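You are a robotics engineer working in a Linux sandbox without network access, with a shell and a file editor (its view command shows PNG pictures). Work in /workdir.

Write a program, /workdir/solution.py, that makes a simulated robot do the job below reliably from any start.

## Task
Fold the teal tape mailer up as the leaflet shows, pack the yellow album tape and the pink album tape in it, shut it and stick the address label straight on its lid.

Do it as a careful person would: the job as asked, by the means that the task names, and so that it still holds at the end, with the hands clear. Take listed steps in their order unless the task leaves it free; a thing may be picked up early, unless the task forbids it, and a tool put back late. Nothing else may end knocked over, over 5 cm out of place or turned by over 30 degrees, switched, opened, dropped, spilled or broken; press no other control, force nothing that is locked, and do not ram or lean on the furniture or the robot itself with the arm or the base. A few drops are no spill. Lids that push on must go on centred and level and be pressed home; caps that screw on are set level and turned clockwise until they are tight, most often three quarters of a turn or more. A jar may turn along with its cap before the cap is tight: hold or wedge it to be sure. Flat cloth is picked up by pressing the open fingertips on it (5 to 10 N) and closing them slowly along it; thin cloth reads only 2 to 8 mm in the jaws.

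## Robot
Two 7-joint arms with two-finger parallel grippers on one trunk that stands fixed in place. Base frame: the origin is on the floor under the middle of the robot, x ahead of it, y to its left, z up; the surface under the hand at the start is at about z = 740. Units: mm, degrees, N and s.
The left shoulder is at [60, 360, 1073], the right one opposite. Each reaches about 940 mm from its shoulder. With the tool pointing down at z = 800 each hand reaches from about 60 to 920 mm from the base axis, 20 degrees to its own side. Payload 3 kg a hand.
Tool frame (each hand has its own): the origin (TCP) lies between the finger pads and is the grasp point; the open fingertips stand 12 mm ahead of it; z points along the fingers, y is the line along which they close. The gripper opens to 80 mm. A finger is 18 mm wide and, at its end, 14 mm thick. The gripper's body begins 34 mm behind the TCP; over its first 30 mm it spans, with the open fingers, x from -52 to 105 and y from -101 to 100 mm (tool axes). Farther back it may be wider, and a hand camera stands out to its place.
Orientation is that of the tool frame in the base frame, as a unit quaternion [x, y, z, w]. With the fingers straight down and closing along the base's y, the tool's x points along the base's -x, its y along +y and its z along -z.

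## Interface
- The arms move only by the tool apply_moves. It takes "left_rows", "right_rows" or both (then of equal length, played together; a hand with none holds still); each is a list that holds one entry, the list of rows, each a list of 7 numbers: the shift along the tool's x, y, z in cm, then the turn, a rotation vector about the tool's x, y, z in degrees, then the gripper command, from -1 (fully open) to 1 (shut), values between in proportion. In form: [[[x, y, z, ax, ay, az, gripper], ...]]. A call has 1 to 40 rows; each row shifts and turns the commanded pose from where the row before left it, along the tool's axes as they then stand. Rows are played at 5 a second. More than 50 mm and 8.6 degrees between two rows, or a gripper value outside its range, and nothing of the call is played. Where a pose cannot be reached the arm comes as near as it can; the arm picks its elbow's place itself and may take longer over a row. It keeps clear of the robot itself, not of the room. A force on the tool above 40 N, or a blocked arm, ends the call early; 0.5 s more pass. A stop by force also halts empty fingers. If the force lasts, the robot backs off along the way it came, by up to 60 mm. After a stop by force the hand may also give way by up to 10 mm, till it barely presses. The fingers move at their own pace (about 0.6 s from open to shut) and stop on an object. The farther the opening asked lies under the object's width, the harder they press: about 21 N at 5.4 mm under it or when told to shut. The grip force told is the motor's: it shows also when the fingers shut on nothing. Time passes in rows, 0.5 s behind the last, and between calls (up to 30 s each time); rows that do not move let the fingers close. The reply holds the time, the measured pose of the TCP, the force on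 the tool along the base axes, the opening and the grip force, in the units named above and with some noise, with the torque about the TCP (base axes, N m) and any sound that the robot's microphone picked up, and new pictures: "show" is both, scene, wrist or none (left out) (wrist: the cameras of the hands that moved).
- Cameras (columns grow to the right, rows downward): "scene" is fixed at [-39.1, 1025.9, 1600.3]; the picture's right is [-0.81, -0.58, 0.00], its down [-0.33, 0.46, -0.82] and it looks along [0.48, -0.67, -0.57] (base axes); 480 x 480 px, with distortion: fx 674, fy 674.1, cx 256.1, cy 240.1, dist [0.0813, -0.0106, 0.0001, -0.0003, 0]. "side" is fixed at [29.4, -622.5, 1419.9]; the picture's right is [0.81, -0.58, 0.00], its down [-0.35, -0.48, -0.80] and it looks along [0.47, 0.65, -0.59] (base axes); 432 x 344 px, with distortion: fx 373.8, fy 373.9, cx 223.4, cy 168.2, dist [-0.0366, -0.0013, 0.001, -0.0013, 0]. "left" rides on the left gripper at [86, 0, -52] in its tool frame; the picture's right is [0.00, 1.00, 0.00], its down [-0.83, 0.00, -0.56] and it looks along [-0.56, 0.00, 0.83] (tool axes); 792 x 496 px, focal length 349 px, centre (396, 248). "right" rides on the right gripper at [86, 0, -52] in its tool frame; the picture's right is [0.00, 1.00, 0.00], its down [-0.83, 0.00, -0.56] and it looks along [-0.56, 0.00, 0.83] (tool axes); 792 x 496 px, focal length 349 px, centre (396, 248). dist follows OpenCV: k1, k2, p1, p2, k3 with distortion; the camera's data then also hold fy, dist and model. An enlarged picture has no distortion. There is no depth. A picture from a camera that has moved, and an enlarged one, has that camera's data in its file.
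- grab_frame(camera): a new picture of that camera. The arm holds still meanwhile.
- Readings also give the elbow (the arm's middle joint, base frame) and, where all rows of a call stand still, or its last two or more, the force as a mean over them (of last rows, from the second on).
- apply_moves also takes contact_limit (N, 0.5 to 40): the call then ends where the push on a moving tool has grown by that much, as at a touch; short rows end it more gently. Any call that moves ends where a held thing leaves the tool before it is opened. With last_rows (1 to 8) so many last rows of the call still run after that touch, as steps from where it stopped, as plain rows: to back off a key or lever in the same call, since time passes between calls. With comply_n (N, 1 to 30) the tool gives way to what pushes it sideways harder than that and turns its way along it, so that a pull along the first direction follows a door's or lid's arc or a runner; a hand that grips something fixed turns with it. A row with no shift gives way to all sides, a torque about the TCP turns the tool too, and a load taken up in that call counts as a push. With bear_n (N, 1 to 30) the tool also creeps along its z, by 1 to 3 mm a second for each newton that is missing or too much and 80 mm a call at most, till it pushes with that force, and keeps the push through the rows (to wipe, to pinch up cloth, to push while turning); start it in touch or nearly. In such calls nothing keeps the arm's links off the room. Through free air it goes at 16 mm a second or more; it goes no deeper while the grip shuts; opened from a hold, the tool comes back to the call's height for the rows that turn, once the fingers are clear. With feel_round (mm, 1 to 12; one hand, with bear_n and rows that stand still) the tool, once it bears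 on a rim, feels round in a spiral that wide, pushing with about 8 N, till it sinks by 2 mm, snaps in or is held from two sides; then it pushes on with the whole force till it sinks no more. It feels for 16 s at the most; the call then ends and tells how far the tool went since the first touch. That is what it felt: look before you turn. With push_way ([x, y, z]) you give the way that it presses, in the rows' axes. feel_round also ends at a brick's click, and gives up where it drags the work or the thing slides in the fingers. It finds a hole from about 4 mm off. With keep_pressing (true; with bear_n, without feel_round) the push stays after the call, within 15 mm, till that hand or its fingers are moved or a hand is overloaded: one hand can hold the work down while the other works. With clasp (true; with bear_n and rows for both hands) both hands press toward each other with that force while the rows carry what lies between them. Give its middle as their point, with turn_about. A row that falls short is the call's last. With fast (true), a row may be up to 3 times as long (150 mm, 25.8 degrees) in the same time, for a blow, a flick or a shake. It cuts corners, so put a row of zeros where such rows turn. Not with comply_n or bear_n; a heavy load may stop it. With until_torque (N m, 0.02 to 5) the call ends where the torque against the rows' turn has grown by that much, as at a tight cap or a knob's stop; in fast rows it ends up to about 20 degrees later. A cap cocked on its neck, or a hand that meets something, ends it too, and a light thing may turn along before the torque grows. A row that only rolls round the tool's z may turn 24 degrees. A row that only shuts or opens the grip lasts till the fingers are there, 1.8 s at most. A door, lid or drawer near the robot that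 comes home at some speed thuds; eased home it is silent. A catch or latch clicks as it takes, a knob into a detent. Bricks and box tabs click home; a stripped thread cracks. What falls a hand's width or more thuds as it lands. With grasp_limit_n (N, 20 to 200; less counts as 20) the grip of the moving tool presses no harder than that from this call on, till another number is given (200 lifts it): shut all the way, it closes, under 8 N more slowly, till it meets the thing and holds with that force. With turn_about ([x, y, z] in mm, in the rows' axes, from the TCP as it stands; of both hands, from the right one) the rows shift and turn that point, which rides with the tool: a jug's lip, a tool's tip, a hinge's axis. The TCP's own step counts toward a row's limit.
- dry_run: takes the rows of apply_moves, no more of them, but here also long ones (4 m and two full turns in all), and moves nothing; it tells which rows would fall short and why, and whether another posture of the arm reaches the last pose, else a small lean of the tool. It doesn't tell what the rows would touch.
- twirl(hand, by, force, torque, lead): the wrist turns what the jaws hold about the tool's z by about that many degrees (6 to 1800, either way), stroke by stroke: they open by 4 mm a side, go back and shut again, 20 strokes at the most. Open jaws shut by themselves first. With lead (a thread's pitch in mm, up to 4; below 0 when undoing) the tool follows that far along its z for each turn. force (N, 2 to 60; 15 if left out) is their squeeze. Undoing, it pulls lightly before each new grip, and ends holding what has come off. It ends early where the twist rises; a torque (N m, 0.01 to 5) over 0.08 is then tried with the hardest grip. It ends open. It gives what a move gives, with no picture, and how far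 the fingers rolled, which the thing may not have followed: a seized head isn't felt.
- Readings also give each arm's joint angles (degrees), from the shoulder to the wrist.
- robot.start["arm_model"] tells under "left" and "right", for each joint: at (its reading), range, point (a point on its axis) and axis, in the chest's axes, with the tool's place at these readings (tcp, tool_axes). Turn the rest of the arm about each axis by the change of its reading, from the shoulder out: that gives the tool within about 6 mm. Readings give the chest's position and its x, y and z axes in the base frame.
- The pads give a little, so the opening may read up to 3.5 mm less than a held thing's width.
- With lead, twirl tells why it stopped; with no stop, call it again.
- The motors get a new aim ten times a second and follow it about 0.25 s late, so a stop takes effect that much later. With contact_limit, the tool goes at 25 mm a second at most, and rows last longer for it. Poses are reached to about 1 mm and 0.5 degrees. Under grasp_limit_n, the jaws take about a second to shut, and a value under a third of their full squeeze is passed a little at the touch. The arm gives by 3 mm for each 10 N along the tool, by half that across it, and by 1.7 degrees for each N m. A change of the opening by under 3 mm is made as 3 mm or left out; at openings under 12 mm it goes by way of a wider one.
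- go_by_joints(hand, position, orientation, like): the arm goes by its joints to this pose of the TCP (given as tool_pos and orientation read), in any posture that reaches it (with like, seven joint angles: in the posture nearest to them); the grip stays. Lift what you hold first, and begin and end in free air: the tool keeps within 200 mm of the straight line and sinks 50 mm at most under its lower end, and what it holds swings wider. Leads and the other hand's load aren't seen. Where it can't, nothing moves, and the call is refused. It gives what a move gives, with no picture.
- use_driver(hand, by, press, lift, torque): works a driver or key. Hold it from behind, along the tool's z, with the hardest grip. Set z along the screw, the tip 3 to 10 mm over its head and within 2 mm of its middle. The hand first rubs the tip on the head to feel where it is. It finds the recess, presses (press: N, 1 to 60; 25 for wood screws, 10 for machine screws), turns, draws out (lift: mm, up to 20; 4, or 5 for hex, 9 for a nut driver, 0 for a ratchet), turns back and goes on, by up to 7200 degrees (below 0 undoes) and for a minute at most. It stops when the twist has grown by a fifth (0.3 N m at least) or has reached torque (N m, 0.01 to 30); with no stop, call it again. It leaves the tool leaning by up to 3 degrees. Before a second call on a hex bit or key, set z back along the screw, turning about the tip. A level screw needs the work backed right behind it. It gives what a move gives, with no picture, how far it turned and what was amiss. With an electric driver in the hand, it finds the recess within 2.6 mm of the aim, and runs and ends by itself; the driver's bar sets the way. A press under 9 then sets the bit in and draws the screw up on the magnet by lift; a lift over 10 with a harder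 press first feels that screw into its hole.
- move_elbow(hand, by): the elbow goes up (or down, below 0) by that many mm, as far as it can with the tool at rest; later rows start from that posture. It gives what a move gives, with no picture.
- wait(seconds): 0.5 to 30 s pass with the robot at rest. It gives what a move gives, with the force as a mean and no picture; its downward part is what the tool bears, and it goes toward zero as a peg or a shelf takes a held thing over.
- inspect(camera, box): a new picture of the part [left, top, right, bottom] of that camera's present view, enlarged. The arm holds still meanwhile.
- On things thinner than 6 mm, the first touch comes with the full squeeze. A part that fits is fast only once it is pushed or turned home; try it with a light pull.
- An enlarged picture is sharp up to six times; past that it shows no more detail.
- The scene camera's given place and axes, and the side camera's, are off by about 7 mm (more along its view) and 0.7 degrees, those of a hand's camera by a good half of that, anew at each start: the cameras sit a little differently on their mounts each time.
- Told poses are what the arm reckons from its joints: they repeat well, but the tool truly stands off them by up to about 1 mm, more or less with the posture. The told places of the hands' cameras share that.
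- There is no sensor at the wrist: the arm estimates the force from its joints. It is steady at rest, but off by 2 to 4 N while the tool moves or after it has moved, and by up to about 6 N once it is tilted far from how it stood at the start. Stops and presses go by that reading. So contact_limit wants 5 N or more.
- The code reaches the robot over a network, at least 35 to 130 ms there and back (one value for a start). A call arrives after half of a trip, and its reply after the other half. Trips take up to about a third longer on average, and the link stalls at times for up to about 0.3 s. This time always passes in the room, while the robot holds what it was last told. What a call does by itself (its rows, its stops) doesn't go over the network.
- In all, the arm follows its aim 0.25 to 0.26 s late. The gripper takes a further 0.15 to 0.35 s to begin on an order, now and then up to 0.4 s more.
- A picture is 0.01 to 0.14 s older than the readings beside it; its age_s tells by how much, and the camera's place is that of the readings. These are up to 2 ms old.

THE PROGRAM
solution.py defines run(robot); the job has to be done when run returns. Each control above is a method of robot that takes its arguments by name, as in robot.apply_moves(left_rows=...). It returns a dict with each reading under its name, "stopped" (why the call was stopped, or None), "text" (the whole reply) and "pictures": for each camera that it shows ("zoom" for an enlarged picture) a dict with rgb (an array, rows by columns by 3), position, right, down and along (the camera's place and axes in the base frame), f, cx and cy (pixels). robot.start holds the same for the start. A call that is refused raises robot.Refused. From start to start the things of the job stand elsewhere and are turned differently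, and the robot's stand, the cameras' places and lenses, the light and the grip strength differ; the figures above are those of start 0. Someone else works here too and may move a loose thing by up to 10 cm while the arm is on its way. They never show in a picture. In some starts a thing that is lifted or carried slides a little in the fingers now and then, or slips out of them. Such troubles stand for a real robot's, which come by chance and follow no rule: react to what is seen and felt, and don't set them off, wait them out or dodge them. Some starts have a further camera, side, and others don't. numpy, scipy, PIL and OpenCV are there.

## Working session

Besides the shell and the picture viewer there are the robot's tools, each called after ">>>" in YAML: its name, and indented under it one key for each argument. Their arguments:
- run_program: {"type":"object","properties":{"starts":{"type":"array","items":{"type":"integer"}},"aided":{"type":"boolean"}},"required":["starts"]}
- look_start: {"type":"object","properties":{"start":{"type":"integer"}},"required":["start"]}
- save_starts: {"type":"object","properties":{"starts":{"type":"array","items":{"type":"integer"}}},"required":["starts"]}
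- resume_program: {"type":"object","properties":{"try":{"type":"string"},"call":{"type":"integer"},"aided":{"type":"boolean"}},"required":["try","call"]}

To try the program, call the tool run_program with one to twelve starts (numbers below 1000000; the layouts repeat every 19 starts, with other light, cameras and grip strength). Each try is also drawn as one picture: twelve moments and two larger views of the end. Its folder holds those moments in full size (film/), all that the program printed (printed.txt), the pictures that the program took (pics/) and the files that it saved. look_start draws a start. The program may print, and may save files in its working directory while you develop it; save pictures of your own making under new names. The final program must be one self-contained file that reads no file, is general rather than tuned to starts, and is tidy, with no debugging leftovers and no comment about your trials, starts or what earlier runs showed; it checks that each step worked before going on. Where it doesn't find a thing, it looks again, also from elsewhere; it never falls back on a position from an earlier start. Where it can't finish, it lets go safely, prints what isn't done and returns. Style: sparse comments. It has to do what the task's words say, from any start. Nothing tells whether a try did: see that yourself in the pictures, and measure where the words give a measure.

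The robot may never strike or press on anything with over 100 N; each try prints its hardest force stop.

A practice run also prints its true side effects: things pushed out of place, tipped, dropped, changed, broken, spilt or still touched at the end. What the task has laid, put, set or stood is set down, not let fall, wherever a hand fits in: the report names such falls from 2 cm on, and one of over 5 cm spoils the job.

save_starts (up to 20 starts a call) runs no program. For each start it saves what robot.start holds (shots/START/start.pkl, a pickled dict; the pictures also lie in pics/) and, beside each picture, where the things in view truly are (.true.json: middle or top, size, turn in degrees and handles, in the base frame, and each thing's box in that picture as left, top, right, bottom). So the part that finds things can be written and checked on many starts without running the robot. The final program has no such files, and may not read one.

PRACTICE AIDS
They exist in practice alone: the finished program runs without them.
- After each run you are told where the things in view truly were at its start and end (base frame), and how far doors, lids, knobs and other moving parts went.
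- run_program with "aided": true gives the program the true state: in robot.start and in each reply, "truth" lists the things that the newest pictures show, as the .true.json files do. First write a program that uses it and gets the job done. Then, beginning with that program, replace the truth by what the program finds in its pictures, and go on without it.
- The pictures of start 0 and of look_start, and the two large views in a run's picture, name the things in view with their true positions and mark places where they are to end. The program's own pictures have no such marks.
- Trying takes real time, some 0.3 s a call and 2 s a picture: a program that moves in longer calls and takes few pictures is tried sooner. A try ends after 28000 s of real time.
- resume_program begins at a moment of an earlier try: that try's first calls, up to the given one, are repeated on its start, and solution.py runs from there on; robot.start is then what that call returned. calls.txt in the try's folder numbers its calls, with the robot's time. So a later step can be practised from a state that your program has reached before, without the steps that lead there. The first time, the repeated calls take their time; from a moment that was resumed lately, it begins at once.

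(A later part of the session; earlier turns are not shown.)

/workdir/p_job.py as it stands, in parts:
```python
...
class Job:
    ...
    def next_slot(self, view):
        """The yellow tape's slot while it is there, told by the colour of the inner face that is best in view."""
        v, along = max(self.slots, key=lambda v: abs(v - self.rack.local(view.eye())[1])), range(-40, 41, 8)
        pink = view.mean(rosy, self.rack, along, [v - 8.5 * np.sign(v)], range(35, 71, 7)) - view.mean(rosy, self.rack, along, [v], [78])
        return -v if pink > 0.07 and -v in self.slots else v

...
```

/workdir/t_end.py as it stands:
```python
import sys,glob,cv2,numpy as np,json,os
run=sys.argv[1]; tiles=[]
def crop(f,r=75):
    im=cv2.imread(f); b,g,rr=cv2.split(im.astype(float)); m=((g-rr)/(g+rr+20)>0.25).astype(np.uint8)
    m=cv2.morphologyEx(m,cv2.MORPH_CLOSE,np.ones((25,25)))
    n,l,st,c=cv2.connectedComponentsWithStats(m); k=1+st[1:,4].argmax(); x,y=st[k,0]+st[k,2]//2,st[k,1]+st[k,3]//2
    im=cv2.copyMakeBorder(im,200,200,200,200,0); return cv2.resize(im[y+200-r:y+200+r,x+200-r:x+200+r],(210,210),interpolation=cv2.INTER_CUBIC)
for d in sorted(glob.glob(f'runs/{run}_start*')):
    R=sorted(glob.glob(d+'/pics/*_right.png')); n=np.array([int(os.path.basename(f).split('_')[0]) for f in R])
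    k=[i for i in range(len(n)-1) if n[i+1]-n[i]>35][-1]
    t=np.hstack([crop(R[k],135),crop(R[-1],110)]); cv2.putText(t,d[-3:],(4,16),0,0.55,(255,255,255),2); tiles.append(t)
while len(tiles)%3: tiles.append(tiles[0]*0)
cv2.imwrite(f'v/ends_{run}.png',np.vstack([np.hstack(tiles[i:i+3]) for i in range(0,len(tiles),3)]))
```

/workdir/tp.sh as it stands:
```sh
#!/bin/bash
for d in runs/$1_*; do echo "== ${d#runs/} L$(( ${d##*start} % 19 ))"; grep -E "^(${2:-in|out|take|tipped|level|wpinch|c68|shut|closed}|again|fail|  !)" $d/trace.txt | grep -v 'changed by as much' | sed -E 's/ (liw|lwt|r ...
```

```bash
cd /workdir; sed -i 's/if pink > 0.07 and/if pink > 0.1 and/' p_job.py; python3 fin.py; cp solution.py old/final_128.py; diff old/final_123.py solution.py
```

```text
unused in teal {'b'}
unused in wood {'b'}
1214 lines; longest 145
758a759,768
>     def take_tray(self):
>         self.find_box(0.4)
>         f = self.box.of('left')
>         self.go({'left': [f.tip(-60, 120, 170, f.tool(60, 5, 10), 24)]})
>         self.hold_wall('left', 44, 56, 22, -1)
> 
>     def leave_tray(self, hand):
>         f = self.box.of(hand)
>         self.park(**{hand: self.off_wall(hand, 40) + [f.tip(-62, 90, 130, f.tool(70, 5, 10)), f.tip(-50, 150, 200, f.tool(30, 15))]})
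> 
782c792
<         a, b = self.box.of(A), self.box.of(B)
---
>         a = self.box.of(A)
785,786c795
<         b = self.box.of(B)
<         self.park(**{B: self.off_wall(B, 40) + [b.tip(-62, 90, 130, b.tool(70, 5, 10)), b.tip(-50, 150, 200, b.tool(30, 15))]})
---
>         self.leave_tray(B)
816c825
<         return -v if pink > 0.07 and -v in self.slots else v
---
>         return -v if pink > 0.1 and -v in self.slots else v
919c928
<     def lay_tape(self, floor, foot, lean):
---
>     def lay_tape(self, floor, lean):
926c935
<             return self.box.tip(foot + (8.5 + low) * cos(lean) - (56 + d) * sin(lean), 0,
---
>             return self.box.tip(36 + (8.5 + low) * cos(lean) - (56 + d) * sin(lean), 0,
939c948
<         """True if much of the box's inside looks different than in the earlier view."""
---
>         """True if a good part of the box's inside looks different than in the earlier view."""
942c951
<         return np.mean(np.linalg.norm(now - then, axis=2) > 1.5) > 0.18
---
>         return np.mean(np.linalg.norm(now - then, axis=2) > 1.5) > 0.09
944c953
<     def pack_tape(self, floor, foot, lean):
---
>     def pack_tape(self, floor, lean):
959c968
<             self.lay_tape(floor, foot, lean)
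---
>             self.lay_tape(floor, lean)
965a975,984
>     def tip_back(self):
>         """Tips the box by its front wall so that the tapes slide back, out of the tuck flap's way. The left hand keeps hold."""
>         self.attempt(self.take_tray)
>         if self.box.apart(self.packing_site()) > 12:
>             self.slide('left', self.packing_site())
>         up = [self.pinch.at(t, t - 1, speed=70) for t in (0, 3, 14, 25, 36)]
>         self.go({'left': up})
>         self.go({'left': up[::-1]})
>         self.expect_grip('left', 1.5, 5, 'the front wall')
> 
967,968c986,989
<         self.pack_tape(2.8, 36, 35)
<         self.pack_tape(19.8, 28, 43)
---
>         self.pack_tape(2.8, 35)
>         self.tip_back()
>         self.leave_tray('left')
>         self.pack_tape(19.8, 43)
1047a1069,1070
>         if self.arms.fingertips(hand)[2] > TABLE + 66:
>             raise Failed('the lid does not go down')
1052,1057d1074
<     def take_tray(self):
<         self.find_box(0.4)
<         f = self.box.of('left')
<         self.go({'left': [f.tip(-60, 120, 170, f.tool(60, 5, 10), 24)]})
<         self.hold_wall('left', 44, 56, 22, -1)
< 
1059,1061c1076
<         self.attempt(self.take_tray)
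<         if self.box.apart(self.packing_site()) > 12:
<             self.slide('left', self.packing_site())
---
>         self.tip_back()
```

>>> run_program:
  starts: [219,220,221,222,223,224,225,226,227]
  aided: false

```text
start 219: the program ran to its end; ended at 525 s after 240 calls; force stops 0; side effects: none; picture: runs/128_start219/film.png
truly, at the start (base frame, mm): teal tape mailer middle [535.0, -75.0, 741.0], turned -73.0 degrees; yellow album tape middle [633.0, -379.0, 783.0], turned 94.0 degrees; teal tape mailer inside top [539.0, -74.0, 743.0], turned -73.0 degrees; pink album tape middle [563.0, -385.0, 783.0], turned 94.0 degrees; address label middle [546.0, 353.0, 815.0], turned -122.0 degrees; tape holder middle [598.0, -382.0, 751.0], turned 94.0 degrees; teal tape mailer left inner wall middle [482.0, 103.0, 741.0], turned to 0.0 degrees (shut 90.0, open 0.0); teal tape mailer left wall top middle [491.0, 71.0, 741.0], turned to 0.0 degrees (shut 90.0, open 0.0); teal tape mailer left back ear middle [586.0, 55.0, 741.0], turned to 0.0 degrees (shut 90.0, open 0.0); teal tape mailer left outer wall middle [501.0, 39.0, 741.0], turned to -0.0 degrees (shut 90.0, open 0.0); label feeder middle [578.0, 333.0, 777.0], turned -122.0 degrees; teal tape mailer right inner wall middle [589.0, -254.0, 741.0], turned to 0.0 degrees (shut 90.0, open 0.0); preamp tube middle [570.0, -557.0, 780.0], turned -90.0 degrees; power tube middle [635.0, -557.0, 794.0], turned -90.0 degrees; teal tape mailer left lid wing middle [672.0, 70.0, 741.0], turned to 0.0 degrees (shut 90.0, open 0.0); teal tape mailer right wall top middle [580.0, -222.0, 741.0], turned to 0.0 degrees (shut 90.0, open 0.0)
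truly, at the end (base frame, mm): teal tape mailer middle [477.0, -44.0, 741.0], turned -90.0 degrees; teal tape mailer inside top [481.0, -44.0, 743.0], turned -90.0 degrees; address label middle [478.0, -63.0, 803.0], turned -89.0 degrees; teal tape mailer left wall top middle [476.0, 41.0, 803.0], turned to 80.9 degrees (shut 90.0, open 0.0); teal tape mailer right wall top middle [477.0, -130.0, 803.0], turned to 86.7 degrees (shut 90.0, open 0.0); teal tape mailer left front ear middle [444.0, 40.0, 771.0], turned to 89.5 degrees (shut 90.0, open 0.0); teal tape mailer left outer wall middle [476.0, 44.0, 772.0], turned to 89.6 degrees (shut 90.0, open 0.0); teal tape mailer right outer wall middle [477.0, -133.0, 772.0], turned to 89.6 degrees (shut 90.0, open 0.0); teal tape mailer left lid wing middle [477.0, 30.0, 778.0], turned to 97.1 degrees (shut 90.0, open 0.0); teal tape mailer left inner wall middle [476.0, 37.0, 774.0], turned to 98.4 degrees (shut 90.0, open 0.0); teal tape mailer right lid wing middle [478.0, -118.0, 778.0], turned to 98.8 degrees (shut 90.0, open 0.0); teal tape mailer right inner wall middle [477.0, -126.0, 773.0], turned to 92.6 degrees (shut 90.0, open 0.0); teal tape mailer left back ear middle [507.0, 41.0, 770.0], turned to 89.5 degrees (shut 90.0, open 0.0); teal tape mailer right back ear middle [508.0, -129.0, 770.0], turned to 89.5 degrees (shut 90.0, open 0.0); teal tape mailer lid middle [477.0, -44.0, 800.0], turned to 91.5 degrees (shut 90.0, open 0.0); label feeder middle [578.0, 333.0, 777.0], turned -122.0 degrees
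truly, parts that move: teal tape mailer left inner wall turns from 90 (shut) to 0 (open) degrees: 0 at the start, 0 to 119.6 on the way, 98.4 at the end; teal tape mailer left wall top turns from 90 (shut) to 0 (open) degrees: 0 at the start, 0 to 98.9 on the way, 80.9 at the end; teal tape mailer left back ear turns from 90 (shut) to 0 (open) degrees: 0 at the start, 0 to 129.4 on the way, 89.5 at the end; teal tape mailer left outer wall turns from 90 (shut) to 0 (open) degrees: -0 at the start, -0 to 90.4 on the way, 89.6 at the end; teal tape mailer right inner wall turns from 90 (shut) to 0 (open) degrees: 0 at the start, 0 to 120.9 on the way, 92.6 at the end; teal tape mailer left lid wing turns from 90 (shut) to 0 (open) degrees: 0 at the start, -3.8 to 167.4 on the way, 97.1 at the end; teal tape mailer right wall top turns from 90 (shut) to 0 (open) degrees: 0 at the start, 0 to 86.9 on the way, 86.7 at the end; teal tape mailer right front ear turns from 90 (shut) to 0 (open) degrees: -0 at the start, -0 to 142.4 on the way, 89.5 at the end
Trying again: the label has been moved.
The mailer is folded, packed, shut and labelled.

start 220: the program ran to its end; ended at 521 s after 226 calls; force stops 0; side effects: none; picture: runs/128_start220/film.png
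truly, at the start (base frame, mm): teal tape mailer middle [433.0, 53.0, 741.0], turned -90.0 degrees; yellow album tape middle [542.0, -268.0, 783.0], turned 139.0 degrees; teal tape mailer inside top [437.0, 53.0, 743.0], turned -90.0 degrees; pink album tape middle [496.0, -321.0, 783.0], turned 139.0 degrees; address label middle [489.0, 433.0, 815.0], turned -112.0 degrees; tape holder middle [519.0, -294.0, 751.0], turned 139.0 degrees; teal tape mailer left back ear middle [519.0, 162.0, 741.0], turned to 0.0 degrees (shut 90.0, open 0.0); power tube middle [535.0, -457.0, 794.0], turned -90.0 degrees; teal tape mailer left lid wing middle [607.0, 152.0, 741.0], turned to 0.0 degrees (shut 90.0, open 0.0); pickup leaflet middle [726.0, -320.0, 873.0], turned 90.0 degrees; teal tape mailer left wall top middle [434.0, 206.0, 741.0], turned to 0.0 degrees (shut 90.0, open 0.0); preamp tube middle [470.0, -457.0, 780.0], turned -90.0 degrees; teal tape mailer left inner wall middle [434.0, 239.0, 741.0], turned to 0.0 degrees (shut 90.0, open 0.0); teal tape mailer left outer wall middle [434.0, 172.0, 741.0], turned to -0.0 degrees (shut 90.0, open 0.0); label feeder middle [524.0, 418.0, 777.0], turned -112.0 degrees; teal tape mailer back wall middle [520.0, 53.0, 741.0], turned to -0.0 degrees (shut 90.0, open 0.0)
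truly, at the end (base frame, mm): teal tape mailer middle [437.0, 23.0, 741.0], turned -90.0 degrees; yellow album tape middle [456.0, 23.0, 751.0], turned 90.0 degrees; teal tape mailer inside top [441.0, 23.0, 743.0], turned -90.0 degrees; address label middle [438.0, 2.0, 802.0], turned -90.0 degrees; teal tape mailer right wall top middle [437.0, -63.0, 803.0], turned to 81.0 degrees (shut 90.0, open 0.0); teal tape mailer right outer wall middle [437.0, -66.0, 772.0], turned to 89.6 degrees (shut 90.0, open 0.0); teal tape mailer right lid wing middle [438.0, -52.0, 778.0], turned to 95.0 degrees (shut 90.0, open 0.0); teal tape mailer left wall top middle [437.0, 108.0, 803.0], turned to 84.7 degrees (shut 90.0, open 0.0); teal tape mailer right front ear middle [405.0, -63.0, 771.0], turned to 89.5 degrees (shut 90.0, open 0.0); teal tape mailer right inner wall middle [437.0, -59.0, 774.0], turned to 98.2 degrees (shut 90.0, open 0.0); teal tape mailer right back ear middle [468.0, -63.0, 770.0], turned to 89.5 degrees (shut 90.0, open 0.0); teal tape mailer lid middle [437.0, 23.0, 800.0], turned to 91.5 degrees (shut 90.0, open 0.0); label feeder middle [524.0, 418.0, 777.0], turned -112.0 degrees; teal tape mailer left outer wall middle [437.0, 111.0, 772.0], turned to 89.6 degrees (shut 90.0, open 0.0); teal tape mailer left front ear middle [405.0, 108.0, 771.0], turned to 89.5 degrees (shut 90.0, open 0.0); teal tape mailer left inner wall middle [437.0, 104.0, 773.0], turned to 94.6 degrees (shut 90.0, open 0.0)
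truly, parts that move: teal tape mailer left back ear turns from 90 (shut) to 0 (open) degrees: 0 at the start, 0 to 132.6 on the way, 89.5 at the end; teal tape mailer left lid wing turns from 90 (shut) to 0 (open) degrees: 0 at the start, -2.3 to 169 on the way, 98.1 at the end; teal tape mailer left wall top turns from 90 (shut) to 0 (open) degrees: 0 at the start, 0 to 99 on the way, 84.7 at the end; teal tape mailer left inner wall turns from 90 (shut) to 0 (open) degrees: 0 at the start, 0 to 114.5 on the way, 94.6 at the end; teal tape mailer left outer wall turns from 90 (shut) to 0 (open) degrees: -0 at the start, -0 to 90.5 on the way, 89.6 at the end; teal tape mailer back wall turns from 90 (shut) to 0 (open) degrees: -0 at the start, -0 to 136.3 on the way, 90.9 at the end; teal tape mailer left front ear turns from 90 (shut) to 0 (open) degrees: -0 at the start, -1.9 to 153 on the way, 89.5 at the end; teal tape mailer right inner wall turns from 90 (shut) to 0 (open) degrees: 0 at the start, 0 to 119.7 on the way, 98.2 at the end
The mailer is folded, packed, shut and labelled.

start 221: the program ran to its end; ended at 512 s after 222 calls; force stops 0; side effects: none; picture: runs/128_start221/film.png
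truly, at the start (base frame, mm): teal tape mailer middle [551.0, 123.0, 741.0], turned -100.0 degrees; yellow album tape middle [571.0, -224.0, 783.0], turned -109.0 degrees; teal tape mailer inside top [554.0, 123.0, 743.0], turned -100.0 degrees; pink album tape middle [637.0, -247.0, 783.0], turned -109.0 degrees; address label middle [545.0, 454.0, 815.0], turned -82.0 degrees; teal tape mailer right inner wall middle [518.0, -60.0, 741.0], turned to 0.0 degrees (shut 90.0, open 0.0); teal tape mailer right wall top middle [524.0, -27.0, 741.0], turned to 0.0 degrees (shut 90.0, open 0.0); tape holder middle [604.0, -236.0, 751.0], turned -109.0 degrees; teal tape mailer right outer wall middle [530.0, 6.0, 741.0], turned to -0.0 degrees (shut 90.0, open 0.0); teal tape mailer right back ear middle [615.0, 0.0, 741.0], turned to 0.0 degrees (shut 90.0, open 0.0); teal tape mailer left wall top middle [577.0, 274.0, 741.0], turned to 0.0 degrees (shut 90.0, open 0.0); teal tape mailer left outer wall middle [571.0, 240.0, 741.0], turned to -0.0 degrees (shut 90.0, open 0.0); teal tape mailer left inner wall middle [583.0, 307.0, 741.0], turned to 0.0 degrees (shut 90.0, open 0.0); teal tape mailer left back ear middle [654.0, 216.0, 741.0], turned to 0.0 degrees (shut 90.0, open 0.0); teal tape mailer left front ear middle [486.0, 247.0, 741.0], turned to -0.0 degrees (shut 90.0, open 0.0); teal tape mailer right front ear middle [447.0, 30.0, 741.0], turned to -0.0 degrees (shut 90.0, open 0.0)
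truly, at the end (base frame, mm): teal tape mailer middle [470.0, 66.0, 741.0], turned -90.0 degrees; yellow album tape middle [489.0, 67.0, 751.0], turned -90.0 degrees; teal tape mailer inside top [474.0, 66.0, 743.0], turned -90.0 degrees; pink album tape middle [489.0, 68.0, 768.0], turned -90.0 degrees; address label middle [471.0, 45.0, 802.0], turned -90.0 degrees; teal tape mailer right wall top middle [470.0, -19.0, 803.0], turned to 80.5 degrees (shut 90.0, open 0.0); teal tape mailer right front ear middle [438.0, -20.0, 771.0], turned to 89.5 degrees (shut 90.0, open 0.0); teal tape mailer right lid wing middle [471.0, -9.0, 778.0], turned to 96.6 degrees (shut 90.0, open 0.0); teal tape mailer right outer wall middle [470.0, -23.0, 772.0], turned to 89.6 degrees (shut 90.0, open 0.0); teal tape mailer right inner wall middle [470.0, -16.0, 774.0], turned to 98.7 degrees (shut 90.0, open 0.0); teal tape mailer left wall top middle [469.0, 151.0, 803.0], turned to 89.0 degrees (shut 90.0, open 0.0); teal tape mailer right back ear middle [501.0, -19.0, 770.0], turned to 89.5 degrees (shut 90.0, open 0.0); teal tape mailer lid middle [470.0, 66.0, 800.0], turned to 91.5 degrees (shut 90.0, open 0.0); teal tape mailer left front ear middle [438.0, 151.0, 771.0], turned to 89.5 degrees (shut 90.0, open 0.0); teal tape mailer left outer wall middle [469.0, 154.0, 772.0], turned to 89.5 degrees (shut 90.0, open 0.0); teal tape mailer front wall middle [413.0, 65.0, 772.0], turned to 89.3 degrees (shut 90.0, open 0.0)
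truly, parts that move: teal tape mailer right inner wall turns from 90 (shut) to 0 (open) degrees: 0 at the start, 0 to 119.4 on the way, 98.7 at the end; teal tape mailer right wall top turns from 90 (shut) to 0 (open) degrees: 0 at the start, 0 to 81.2 on the way, 80.5 at the end; teal tape mailer right outer wall turns from 90 (shut) to 0 (open) degrees: -0 at the start, -1.1 to 99 on the way, 89.6 at the end; teal tape mailer right back ear turns from 90 (shut) to 0 (open) degrees: 0 at the start, 0 to 129.4 on the way, 89.5 at the end; teal tape mailer left wall top turns from 90 (shut) to 0 (open) degrees: 0 at the start, 0 to 99 on the way, 89 at the end; teal tape mailer left outer wall turns from 90 (shut) to 0 (open) degrees: -0 at the start, -0 to 90.4 on the way, 89.5 at the end; teal tape mailer left inner wall turns from 90 (shut) to 0 (open) degrees: 0 at the start, 0 to 111.8 on the way, 90.3 at the end; teal tape mailer left back ear turns from 90 (shut) to 0 (open) degrees: 0 at the start, 0 to 127.7 on the way, 89.5 at the end
The mailer is folded, packed, shut and labelled.

start 222: the program ran to its end; ended at 521 s after 247 calls; force stops 0; side effects: none; picture: runs/128_start222/film.png
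truly, at the start (base frame, mm): teal tape mailer middle [436.0, 10.0, 741.0], turned -91.0 degrees; yellow album tape middle [579.0, -417.0, 783.0], turned 18.0 degrees; teal tape mailer inside top [440.0, 10.0, 743.0], turned -91.0 degrees; pink album tape middle [557.0, -350.0, 783.0], turned 18.0 degrees; address label middle [460.0, 348.0, 815.0], turned -95.0 degrees; teal tape mailer left lid wing middle [611.0, 106.0, 741.0], turned to 0.0 degrees (shut 90.0, open 0.0); teal tape mailer left back ear middle [523.0, 118.0, 741.0], turned to 0.0 degrees (shut 90.0, open 0.0); tape holder middle [568.0, -384.0, 751.0], turned 18.0 degrees; teal tape mailer right inner wall middle [433.0, -176.0, 741.0], turned to 0.0 degrees (shut 90.0, open 0.0); label feeder middle [497.0, 344.0, 777.0], turned -95.0 degrees; teal tape mailer right wall top middle [433.0, -143.0, 741.0], turned to 0.0 degrees (shut 90.0, open 0.0); mailer leaflet middle [759.0, 382.0, 873.0], turned -83.0 degrees; teal tape mailer right back ear middle [520.0, -102.0, 741.0], turned to 0.0 degrees (shut 90.0, open 0.0); teal tape mailer left wall top middle [438.0, 162.0, 741.0], turned to 0.0 degrees (shut 90.0, open 0.0); teal tape mailer left inner wall middle [439.0, 196.0, 741.0], turned to 0.0 degrees (shut 90.0, open 0.0); teal tape mailer right outer wall middle [434.0, -109.0, 741.0], turned to -0.0 degrees (shut 90.0, open 0.0)
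truly, at the end (base frame, mm): teal tape mailer middle [438.0, 1.0, 741.0], turned -90.0 degrees; yellow album tape middle [458.0, 2.0, 751.0], turned 90.0 degrees; teal tape mailer inside top [442.0, 1.0, 743.0], turned -90.0 degrees; pink album tape middle [457.0, 1.0, 768.0], turned 90.0 degrees; address label middle [439.0, -18.0, 802.0], turned -90.0 degrees; teal tape mailer left wall top middle [438.0, 87.0, 803.0], turned to 85.0 degrees (shut 90.0, open 0.0); teal tape mailer right wall top middle [438.0, -84.0, 803.0], turned to 79.9 degrees (shut 90.0, open 0.0); label feeder middle [497.0, 344.0, 777.0], turned -95.0 degrees; teal tape mailer left outer wall middle [438.0, 90.0, 772.0], turned to 89.6 degrees (shut 90.0, open 0.0); teal tape mailer left front ear middle [406.0, 87.0, 771.0], turned to 89.5 degrees (shut 90.0, open 0.0); teal tape mailer left lid wing middle [439.0, 76.0, 778.0], turned to 96.2 degrees (shut 90.0, open 0.0); teal tape mailer right outer wall middle [438.0, -87.0, 772.0], turned to 89.6 degrees (shut 90.0, open 0.0); teal tape mailer left inner wall middle [438.0, 83.0, 773.0], turned to 94.3 degrees (shut 90.0, open 0.0); teal tape mailer right front ear middle [406.0, -84.0, 771.0], turned to 89.5 degrees (shut 90.0, open 0.0); teal tape mailer right lid wing middle [439.0, -73.0, 778.0], turned to 96.3 degrees (shut 90.0, open 0.0); teal tape mailer right inner wall middle [438.0, -80.0, 774.0], turned to 99.3 degrees (shut 90.0, open 0.0)
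truly, parts that move: teal tape mailer left lid wing turns from 90 (shut) to 0 (open) degrees: 0 at the start, 0 to 167.5 on the way, 96.2 at the end; teal tape mailer left back ear turns from 90 (shut) to 0 (open) degrees: 0 at the start, 0 to 124.2 on the way, 89.5 at the end; teal tape mailer right inner wall turns from 90 (shut) to 0 (open) degrees: 0 at the start, 0 to 120.2 on the way, 99.3 at the end; teal tape mailer right wall top turns from 90 (shut) to 0 (open) degrees: 0 at the start, 0 to 80.2 on the way, 79.9 at the end; teal tape mailer right back ear turns from 90 (shut) to 0 (open) degrees: 0 at the start, -0.1 to 129.1 on the way, 89.5 at the end; teal tape mailer left wall top turns from 90 (shut) to 0 (open) degrees: 0 at the start, 0 to 99.1 on the way, 85 at the end; teal tape mailer left inner wall turns from 90 (shut) to 0 (open) degrees: 0 at the start, 0 to 117.4 on the way, 94.3 at the end; teal tape mailer right outer wall turns from 90 (shut) to 0 (open) degrees: -0 at the start, -0.8 to 99.7 on the way, 89.6 at the end
The mailer is folded, packed, shut and labelled.

start 223: the program ran to its end; ended at 547 s after 235 calls; force stops 3, the hardest at 48 N; side effects: none; picture: runs/128_start223/film.png
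truly, at the start (base frame, mm): teal tape mailer middle [408.0, -47.0, 741.0], turned -116.0 degrees; yellow album tape middle [348.0, -454.0, 783.0], turned -178.0 degrees; teal tape mailer inside top [411.0, -49.0, 743.0], turned -116.0 degrees; pink album tape middle [351.0, -524.0, 783.0], turned -178.0 degrees; address label middle [405.0, 247.0, 815.0], turned -102.0 degrees; teal tape mailer left back ear middle [533.0, 13.0, 741.0], turned to 0.0 degrees (shut 90.0, open 0.0); teal tape mailer left lid wing middle [607.0, -35.0, 741.0], turned to 0.0 degrees (shut 90.0, open 0.0); teal tape mailer left outer wall middle [460.0, 59.0, 741.0], turned to -0.0 degrees (shut 90.0, open 0.0); teal tape mailer left wall top middle [475.0, 90.0, 741.0], turned to 0.0 degrees (shut 90.0, open 0.0); tape holder middle [350.0, -489.0, 751.0], turned -178.0 degrees; teal tape mailer left inner wall middle [490.0, 120.0, 741.0], turned to 0.0 degrees (shut 90.0, open 0.0); teal tape mailer back wall middle [486.0, -86.0, 741.0], turned to -0.0 degrees (shut 90.0, open 0.0); preamp tube middle [420.0, -607.0, 780.0], turned -90.0 degrees; teal tape mailer lid middle [563.0, -124.0, 741.0], turned to -0.0 degrees (shut 90.0, open 0.0); power tube middle [485.0, -607.0, 794.0], turned -90.0 degrees; teal tape mailer left front ear middle [379.0, 89.0, 741.0], turned to -0.0 degrees (shut 90.0, open 0.0)
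truly, at the end (base frame, mm): teal tape mailer middle [420.0, -42.0, 741.0], turned -90.0 degrees; teal tape mailer inside top [424.0, -42.0, 743.0], turned -90.0 degrees; address label middle [420.0, -59.0, 802.0], turned -90.0 degrees; teal tape mailer left wall top middle [420.0, 44.0, 803.0], turned to 80.8 degrees (shut 90.0, open 0.0); teal tape mailer left lid wing middle [421.0, 32.0, 778.0], turned to 98.6 degrees (shut 90.0, open 0.0); teal tape mailer left outer wall middle [420.0, 47.0, 772.0], turned to 89.6 degrees (shut 90.0, open 0.0); teal tape mailer left inner wall middle [420.0, 40.0, 774.0], turned to 98.4 degrees (shut 90.0, open 0.0); teal tape mailer left front ear middle [388.0, 43.0, 771.0], turned to 89.5 degrees (shut 90.0, open 0.0); label feeder middle [442.0, 239.0, 777.0], turned -102.0 degrees; teal tape mailer left back ear middle [451.0, 44.0, 770.0], turned to 89.5 degrees (shut 90.0, open 0.0); teal tape mailer lid middle [421.0, -42.0, 800.0], turned to 91.5 degrees (shut 90.0, open 0.0); teal tape mailer right wall top middle [421.0, -127.0, 803.0], turned to 79.8 degrees (shut 90.0, open 0.0); teal tape mailer front wall middle [364.0, -42.0, 772.0], turned to 89.3 degrees (shut 90.0, open 0.0); teal tape mailer tuck flap middle [367.0, -42.0, 771.0], turned to 88.1 degrees (shut 90.0, open 0.0); teal tape mailer back wall middle [476.0, -41.0, 772.0], turned to 90.9 degrees (shut 90.0, open 0.0); tape holder middle [350.0, -489.0, 751.0], turned -178.0 degrees
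truly, parts that move: teal tape mailer left back ear turns from 90 (shut) to 0 (open) degrees: 0 at the start, 0 to 133.4 on the way, 89.5 at the end; teal tape mailer left lid wing turns from 90 (shut) to 0 (open) degrees: 0 at the start, -4.1 to 169.6 on the way, 98.6 at the end; teal tape mailer left outer wall turns from 90 (shut) to 0 (open) degrees: -0 at the start, -0 to 90.4 on the way, 89.6 at the end; teal tape mailer left wall top turns from 90 (shut) to 0 (open) degrees: 0 at the start, 0 to 99.2 on the way, 80.8 at the end; teal tape mailer left inner wall turns from 90 (shut) to 0 (open) degrees: 0 at the start, 0 to 118.9 on the way, 98.4 at the end; teal tape mailer back wall turns from 90 (shut) to 0 (open) degrees: -0 at the start, -0 to 136.2 on the way, 90.9 at the end; teal tape mailer lid turns from 90 (shut) to 0 (open) degrees: -0 at the start, -4.7 to 91.5 on the way, 91.5 at the end; teal tape mailer left front ear turns from 90 (shut) to 0 (open) degrees: -0 at the start, -0.8 to 150.1 on the way, 89.5 at the end
The mailer is folded, packed, shut and labelled.

start 224: the program ran to its end; ended at 548 s after 226 calls; force stops 0; side effects: none; picture: runs/128_start224/film.png
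truly, at the start (base frame, mm): teal tape mailer middle [386.0, -57.0, 741.0], turned -97.0 degrees; yellow album tape middle [417.0, -445.0, 783.0], turned 135.0 degrees; teal tape mailer inside top [390.0, -57.0, 743.0], turned -97.0 degrees; pink album tape middle [367.0, -494.0, 783.0], turned 135.0 degrees; address label middle [274.0, 281.0, 815.0], turned -69.0 degrees; pickup leaflet middle [626.0, -470.0, 873.0], turned 90.0 degrees; teal tape mailer left lid wing middle [570.0, 21.0, 741.0], turned to 0.0 degrees (shut 90.0, open 0.0); teal tape mailer lid middle [558.0, -78.0, 741.0], turned to -0.0 degrees (shut 90.0, open 0.0); teal tape mailer left back ear middle [485.0, 42.0, 741.0], turned to 0.0 degrees (shut 90.0, open 0.0); teal tape mailer tuck flap middle [639.0, -88.0, 741.0], turned to -0.0 degrees (shut 90.0, open 0.0); teal tape mailer back wall middle [473.0, -67.0, 741.0], turned to -0.0 degrees (shut 90.0, open 0.0); tape holder middle [392.0, -470.0, 751.0], turned 135.0 degrees; power tube middle [435.0, -607.0, 794.0], turned -90.0 degrees; red pole magnet middle [765.0, 1.0, 759.0], turned 90.0 degrees; teal tape mailer right lid wing middle [546.0, -177.0, 741.0], turned to 0.0 degrees (shut 90.0, open 0.0); blue pole magnet middle [765.0, 28.0, 759.0], turned 90.0 degrees
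truly, at the end (base frame, mm): teal tape mailer middle [368.0, -44.0, 741.0], turned -90.0 degrees; teal tape mailer inside top [372.0, -44.0, 743.0], turned -90.0 degrees; address label middle [369.0, -61.0, 802.0], turned -89.0 degrees; teal tape mailer left wall top middle [367.0, 42.0, 803.0], turned to 83.1 degrees (shut 90.0, open 0.0); teal tape mailer left lid wing middle [368.0, 30.0, 778.0], turned to 99.1 degrees (shut 90.0, open 0.0); teal tape mailer left outer wall middle [367.0, 45.0, 772.0], turned to 89.6 degrees (shut 90.0, open 0.0); teal tape mailer left inner wall middle [367.0, 38.0, 773.0], turned to 96.2 degrees (shut 90.0, open 0.0); teal tape mailer left back ear middle [398.0, 42.0, 770.0], turned to 89.5 degrees (shut 90.0, open 0.0); teal tape mailer left front ear middle [335.0, 41.0, 771.0], turned to 89.5 degrees (shut 90.0, open 0.0); teal tape mailer lid middle [369.0, -44.0, 800.0], turned to 91.5 degrees (shut 90.0, open 0.0); teal tape mailer right wall top middle [369.0, -129.0, 803.0], turned to 80.2 degrees (shut 90.0, open 0.0); mailer leaflet middle [595.0, 274.0, 873.0], turned -88.0 degrees; label feeder middle [309.0, 294.0, 777.0], turned -69.0 degrees; teal tape mailer back wall middle [424.0, -43.0, 772.0], turned to 90.9 degrees (shut 90.0, open 0.0); tape holder middle [392.0, -470.0, 751.0], turned 135.0 degrees; teal tape mailer right outer wall middle [369.0, -132.0, 772.0], turned to 89.6 degrees (shut 90.0, open 0.0)
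truly, parts that move: teal tape mailer left lid wing turns from 90 (shut) to 0 (open) degrees: 0 at the start, -4.1 to 170.5 on the way, 99.1 at the end; teal tape mailer lid turns from 90 (shut) to 0 (open) degrees: -0 at the start, -6.5 to 91.5 on the way, 91.5 at the end; teal tape mailer left back ear turns from 90 (shut) to 0 (open) degrees: 0 at the start, 0 to 131.4 on the way, 89.5 at the end; teal tape mailer tuck flap turns from 90 (shut) to 0 (open) degrees: -0 at the start, -1.4 to 108.3 on the way, 88.1 at the end; teal tape mailer back wall turns from 90 (shut) to 0 (open) degrees: -0 at the start, -0 to 136.2 on the way, 90.9 at the end; teal tape mailer right lid wing turns from 90 (shut) to 0 (open) degrees: 0 at the start, -0.1 to 170 on the way, 98.7 at the end; teal tape mailer right inner wall turns from 90 (shut) to 0 (open) degrees: 0 at the start, 0 to 120.1 on the way, 99 at the end; teal tape mailer right wall top turns from 90 (shut) to 0 (open) degrees: 0 at the start, 0 to 80.6 on the way, 80.2 at the end
The mailer is folded, packed, shut and labelled.

start 225: the program ran to its end; ended at 582 s after 239 calls; force stops 0; side effects: none; picture: runs/128_start225/film.png
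truly, at the start (base frame, mm): teal tape mailer middle [447.0, 59.0, 741.0], turned -82.0 degrees; yellow album tape middle [433.0, -266.0, 783.0], turned 82.0 degrees; teal tape mailer inside top [451.0, 59.0, 743.0], turned -82.0 degrees; pink album tape middle [364.0, -256.0, 783.0], turned 82.0 degrees; address label middle [343.0, 410.0, 815.0], turned -93.0 degrees; pickup leaflet middle [676.0, -320.0, 873.0], turned 90.0 degrees; power tube middle [485.0, -457.0, 794.0], turned -90.0 degrees; teal tape mailer left back ear middle [517.0, 179.0, 741.0], turned to 0.0 degrees (shut 90.0, open 0.0); teal tape mailer left outer wall middle [431.0, 177.0, 741.0], turned to -0.0 degrees (shut 90.0, open 0.0); teal tape mailer left wall top middle [426.0, 210.0, 741.0], turned to 0.0 degrees (shut 90.0, open 0.0); teal tape mailer left inner wall middle [422.0, 243.0, 741.0], turned to 0.0 degrees (shut 90.0, open 0.0); teal tape mailer back wall middle [533.0, 70.0, 741.0], turned to -0.0 degrees (shut 90.0, open 0.0); teal tape mailer left lid wing middle [605.0, 181.0, 741.0], turned to 0.0 degrees (shut 90.0, open 0.0); rectifier tube middle [485.0, -515.0, 788.0], turned -90.0 degrees; teal tape mailer left front ear middle [347.0, 156.0, 741.0], turned to -0.0 degrees (shut 90.0, open 0.0); preamp tube middle [420.0, -457.0, 780.0], turned -90.0 degrees
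truly, at the end (base frame, mm): teal tape mailer middle [421.0, 46.0, 741.0], turned -89.0 degrees; yellow album tape middle [440.0, 46.0, 751.0], turned 91.0 degrees; teal tape mailer inside top [425.0, 46.0, 743.0], turned -89.0 degrees; pink album tape middle [440.0, 45.0, 768.0], turned 91.0 degrees; address label middle [424.0, 28.0, 802.0], turned -89.0 degrees; teal tape mailer right wall top middle [423.0, -39.0, 803.0], turned to 87.2 degrees (shut 90.0, open 0.0); teal tape mailer left wall top middle [419.0, 131.0, 803.0], turned to 86.2 degrees (shut 90.0, open 0.0); label feeder middle [380.0, 408.0, 777.0], turned -93.0 degrees; teal tape mailer right outer wall middle [423.0, -43.0, 772.0], turned to 89.6 degrees (shut 90.0, open 0.0); teal tape mailer right lid wing middle [423.0, -28.0, 778.0], turned to 97.8 degrees (shut 90.0, open 0.0); teal tape mailer right front ear middle [391.0, -40.0, 771.0], turned to 89.5 degrees (shut 90.0, open 0.0); teal tape mailer right inner wall middle [422.0, -35.0, 773.0], turned to 92.1 degrees (shut 90.0, open 0.0); tape holder middle [399.0, -261.0, 751.0], turned 82.0 degrees; teal tape mailer right back ear middle [454.0, -38.0, 770.0], turned to 89.5 degrees (shut 90.0, open 0.0); teal tape mailer left outer wall middle [419.0, 135.0, 772.0], turned to 89.6 degrees (shut 90.0, open 0.0); teal tape mailer left lid wing middle [420.0, 120.0, 778.0], turned to 98.0 degrees (shut 90.0, open 0.0)
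truly, parts that move: teal tape mailer left back ear turns from 90 (shut) to 0 (open) degrees: 0 at the start, 0 to 134.7 on the way, 89.5 at the end; teal tape mailer left outer wall turns from 90 (shut) to 0 (open) degrees: -0 at the start, -0 to 90.4 on the way, 89.6 at the end; teal tape mailer left wall top turns from 90 (shut) to 0 (open) degrees: 0 at the start, 0 to 99.2 on the way, 86.2 at the end; teal tape mailer left inner wall turns from 90 (shut) to 0 (open) degrees: 0 at the start, 0 to 118.9 on the way, 93.1 at the end; teal tape mailer back wall turns from 90 (shut) to 0 (open) degrees: -0 at the start, -0 to 136.3 on the way, 90.9 at the end; teal tape mailer left lid wing turns from 90 (shut) to 0 (open) degrees: 0 at the start, -4.6 to 168.8 on the way, 98 at the end; teal tape mailer left front ear turns from 90 (shut) to 0 (open) degrees: -0 at the start, -2.3 to 150.3 on the way, 89.5 at the end; teal tape mailer lid turns from 90 (shut) to 0 (open) degrees: -0 at the start, -3 to 91.5 on the way, 91.5 at the end
The mailer is folded, packed, shut and labelled.

start 226: the program ran to its end; ended at 532 s after 261 calls; force stops 0; side effects: none; picture: runs/128_start226/film.png
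truly, at the start (base frame, mm): teal tape mailer middle [496.0, 36.0, 741.0], turned -82.0 degrees; yellow album tape middle [452.0, -258.0, 783.0], turned -153.0 degrees; teal tape mailer inside top [500.0, 36.0, 743.0], turned -82.0 degrees; pink album tape middle [484.0, -320.0, 783.0], turned -153.0 degrees; address label middle [428.0, 400.0, 815.0], turned -96.0 degrees; teal tape mailer left back ear middle [566.0, 156.0, 741.0], turned to 0.0 degrees (shut 90.0, open 0.0); teal tape mailer left outer wall middle [480.0, 154.0, 741.0], turned to -0.0 degrees (shut 90.0, open 0.0); teal tape mailer left wall top middle [476.0, 187.0, 741.0], turned to 0.0 degrees (shut 90.0, open 0.0); pickup leaflet middle [726.0, -320.0, 873.0], turned 90.0 degrees; teal tape mailer left inner wall middle [471.0, 220.0, 741.0], turned to 0.0 degrees (shut 90.0, open 0.0); tape holder middle [468.0, -289.0, 751.0], turned -153.0 degrees; teal tape mailer left lid wing middle [654.0, 158.0, 741.0], turned to 0.0 degrees (shut 90.0, open 0.0); teal tape mailer back wall middle [582.0, 48.0, 741.0], turned to -0.0 degrees (shut 90.0, open 0.0); power tube middle [535.0, -457.0, 794.0], turned -90.0 degrees; teal tape mailer left front ear middle [396.0, 134.0, 741.0], turned to -0.0 degrees (shut 90.0, open 0.0); teal tape mailer right inner wall middle [521.0, -149.0, 741.0], turned to 0.0 degrees (shut 90.0, open 0.0)
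truly, at the end (base frame, mm): teal tape mailer middle [439.0, 22.0, 741.0], turned -90.0 degrees; yellow album tape middle [458.0, 23.0, 751.0], turned -90.0 degrees; teal tape mailer inside top [443.0, 22.0, 743.0], turned -90.0 degrees; pink album tape middle [458.0, 24.0, 768.0], turned -90.0 degrees; address label middle [438.0, 3.0, 802.0], turned -90.0 degrees; teal tape mailer right wall top middle [438.0, -64.0, 803.0], turned to 80.4 degrees (shut 90.0, open 0.0); label feeder middle [466.0, 396.0, 777.0], turned -96.0 degrees; teal tape mailer right outer wall middle [438.0, -67.0, 772.0], turned to 89.6 degrees (shut 90.0, open 0.0); teal tape mailer right front ear middle [407.0, -63.0, 771.0], turned to 89.5 degrees (shut 90.0, open 0.0); teal tape mailer right lid wing middle [439.0, -52.0, 778.0], turned to 98.6 degrees (shut 90.0, open 0.0); teal tape mailer right inner wall middle [438.0, -60.0, 774.0], turned to 98.8 degrees (shut 90.0, open 0.0); teal tape mailer left wall top middle [439.0, 107.0, 803.0], turned to 82.1 degrees (shut 90.0, open 0.0); teal tape mailer right back ear middle [469.0, -64.0, 770.0], turned to 89.5 degrees (shut 90.0, open 0.0); teal tape mailer lid middle [439.0, 22.0, 800.0], turned to 91.5 degrees (shut 90.0, open 0.0); tape holder middle [468.0, -289.0, 751.0], turned -153.0 degrees; teal tape mailer left outer wall middle [439.0, 110.0, 772.0], turned to 89.6 degrees (shut 90.0, open 0.0)
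truly, parts that move: teal tape mailer left back ear turns from 90 (shut) to 0 (open) degrees: 0 at the start, 0 to 130.3 on the way, 89.5 at the end; teal tape mailer left outer wall turns from 90 (shut) to 0 (open) degrees: -0 at the start, -0.1 to 90.4 on the way, 89.6 at the end; teal tape mailer left wall top turns from 90 (shut) to 0 (open) degrees: 0 at the start, 0 to 99 on the way, 82.1 at the end; teal tape mailer left inner wall turns from 90 (shut) to 0 (open) degrees: 0 at the start, 0 to 119.2 on the way, 97.1 at the end; teal tape mailer left lid wing turns from 90 (shut) to 0 (open) degrees: 0 at the start, -5 to 172 on the way, 98 at the end; teal tape mailer back wall turns from 90 (shut) to 0 (open) degrees: -0 at the start, -0 to 136.4 on the way, 90.9 at the end; teal tape mailer left front ear turns from 90 (shut) to 0 (open) degrees: -0 at the start, -0 to 151.4 on the way, 89.5 at the end; teal tape mailer right inner wall turns from 90 (shut) to 0 (open) degrees: 0 at the start, 0 to 120.6 on the way, 98.8 at the end
The mailer is folded, packed, shut and labelled.

start 227: the program ran to its end; ended at 520 s after 223 calls; force stops 0; side effects: none; picture: runs/128_start227/film.png
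truly, at the start (base frame, mm): teal tape mailer middle [437.0, -33.0, 741.0], turned -88.0 degrees; yellow album tape middle [592.0, -350.0, 783.0], turned 69.0 degrees; teal tape mailer inside top [441.0, -33.0, 743.0], turned -88.0 degrees; pink album tape middle [527.0, -325.0, 783.0], turned 69.0 degrees; address label middle [462.0, 344.0, 815.0], turned -112.0 degrees; teal tape mailer left lid wing middle [606.0, 74.0, 741.0], turned to 0.0 degrees (shut 90.0, open 0.0); teal tape mailer left back ear middle [518.0, 80.0, 741.0], turned to 0.0 degrees (shut 90.0, open 0.0); label feeder middle [497.0, 329.0, 777.0], turned -112.0 degrees; teal tape mailer left inner wall middle [429.0, 153.0, 741.0], turned to 0.0 degrees (shut 90.0, open 0.0); teal tape mailer left wall top middle [430.0, 120.0, 741.0], turned to 0.0 degrees (shut 90.0, open 0.0); tape holder middle [560.0, -337.0, 751.0], turned 69.0 degrees; teal tape mailer left outer wall middle [432.0, 86.0, 741.0], turned to -0.0 degrees (shut 90.0, open 0.0); power tube middle [585.0, -507.0, 794.0], turned -90.0 degrees; teal tape mailer lid middle [609.0, -26.0, 741.0], turned to -0.0 degrees (shut 90.0, open 0.0); preamp tube middle [520.0, -507.0, 780.0], turned -90.0 degrees; teal tape mailer back wall middle [524.0, -29.0, 741.0], turned to -0.0 degrees (shut 90.0, open 0.0)
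truly, at the end (base frame, mm): teal tape mailer middle [439.0, 3.0, 741.0], turned -90.0 degrees; yellow album tape middle [459.0, 4.0, 751.0], turned 90.0 degrees; teal tape mailer inside top [443.0, 3.0, 743.0], turned -90.0 degrees; pink album tape middle [458.0, 4.0, 768.0], turned 90.0 degrees; address label middle [439.0, -15.0, 802.0], turned -90.0 degrees; teal tape mailer right wall top middle [439.0, -82.0, 803.0], turned to 79.7 degrees (shut 90.0, open 0.0); teal tape mailer left wall top middle [439.0, 88.0, 803.0], turned to 82.0 degrees (shut 90.0, open 0.0); label feeder middle [497.0, 329.0, 777.0], turned -112.0 degrees; teal tape mailer left outer wall middle [439.0, 91.0, 772.0], turned to 89.6 degrees (shut 90.0, open 0.0); teal tape mailer right outer wall middle [439.0, -86.0, 772.0], turned to 89.6 degrees (shut 90.0, open 0.0); teal tape mailer right front ear middle [407.0, -82.0, 771.0], turned to 89.5 degrees (shut 90.0, open 0.0); teal tape mailer left front ear middle [407.0, 88.0, 771.0], turned to 89.5 degrees (shut 90.0, open 0.0); teal tape mailer left lid wing middle [440.0, 77.0, 778.0], turned to 97.0 degrees (shut 90.0, open 0.0); teal tape mailer right lid wing middle [440.0, -71.0, 778.0], turned to 97.4 degrees (shut 90.0, open 0.0); teal tape mailer right inner wall middle [439.0, -78.0, 774.0], turned to 99.5 degrees (shut 90.0, open 0.0); teal tape mailer left inner wall middle [439.0, 84.0, 773.0], turned to 97.2 degrees (shut 90.0, open 0.0)
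truly, parts that move: teal tape mailer left lid wing turns from 90 (shut) to 0 (open) degrees: 0 at the start, -4.6 to 167 on the way, 97 at the end; teal tape mailer left back ear turns from 90 (shut) to 0 (open) degrees: 0 at the start, 0 to 129.4 on the way, 89.5 at the end; teal tape mailer left inner wall turns from 90 (shut) to 0 (open) degrees: 0 at the start, 0 to 112.1 on the way, 97.2 at the end; teal tape mailer left wall top turns from 90 (shut) to 0 (open) degrees: 0 at the start, 0 to 99.1 on the way, 82 at the end; teal tape mailer left outer wall turns from 90 (shut) to 0 (open) degrees: -0 at the start, -0 to 90.4 on the way, 89.6 at the end; teal tape mailer lid turns from 90 (shut) to 0 (open) degrees: -0 at the start, -5.4 to 91.5 on the way, 91.5 at the end; teal tape mailer back wall turns from 90 (shut) to 0 (open) degrees: -0 at the start, -0 to 136.2 on the way, 90.9 at the end; teal tape mailer right inner wall turns from 90 (shut) to 0 (open) degrees: 0 at the start, 0 to 119.7 on the way, 99.5 at the end
The mailer is folded, packed, shut and labelled.
```

```bash
cd /workdir; cmp solution.py old/final_128.py && echo same; ls runs | tail -12; cat t_end.py; python3 t_end.py 128
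```

```text
same
125_start218
126_start216
127_start216
128_start219
128_start220
128_start221
128_start222
128_start223
128_start224
128_start225
128_start226
128_start227
import sys,glob,cv2,numpy as np,json,os
run=sys.argv[1]; tiles=[]
def crop(f,r=75):
    im=cv2.imread(f); b,g,rr=cv2.split(im.astype(float)); m=((g-rr)/(g+rr+20)>0.25).astype(np.uint8)
    m=cv2.morphologyEx(m,cv2.MORPH_CLOSE,np.ones((25,25)))
    n,l,st,c=cv2.connectedComponentsWithStats(m); k=1+st[1:,4].argmax(); x,y=st[k,0]+st[k,2]//2,st[k,1]+st[k,3]//2
    im=cv2.copyMakeBorder(im,200,200,200,200,0); return cv2.resize(im[y+200-r:y+200+r,x+200-r:x+200+r],(210,210),interpolation=cv2.INTER_CUBIC)
for d in sorted(glob.glob(f'runs/{run}_start*')):
    R=sorted(glob.glob(d+'/pics/*_right.png')); n=np.array([int(os.path.basename(f).split('_')[0]) for f in R])
    k=[i for i in range(len(n)-1) if n[i+1]-n[i]>35][-1]
    t=np.hstack([crop(R[k],135),crop(R[-1],110)]); cv2.putText(t,d[-3:],(4,16),0,0.55,(255,255,255),2); tiles.append(t)
while len(tiles)%3: tiles.append(tiles[0]*0)
cv2.imwrite(f'v/ends_{run}.png',np.vstack([np.hstack(tiles[i:i+3]) for i in range(0,len(tiles),3)]))
```

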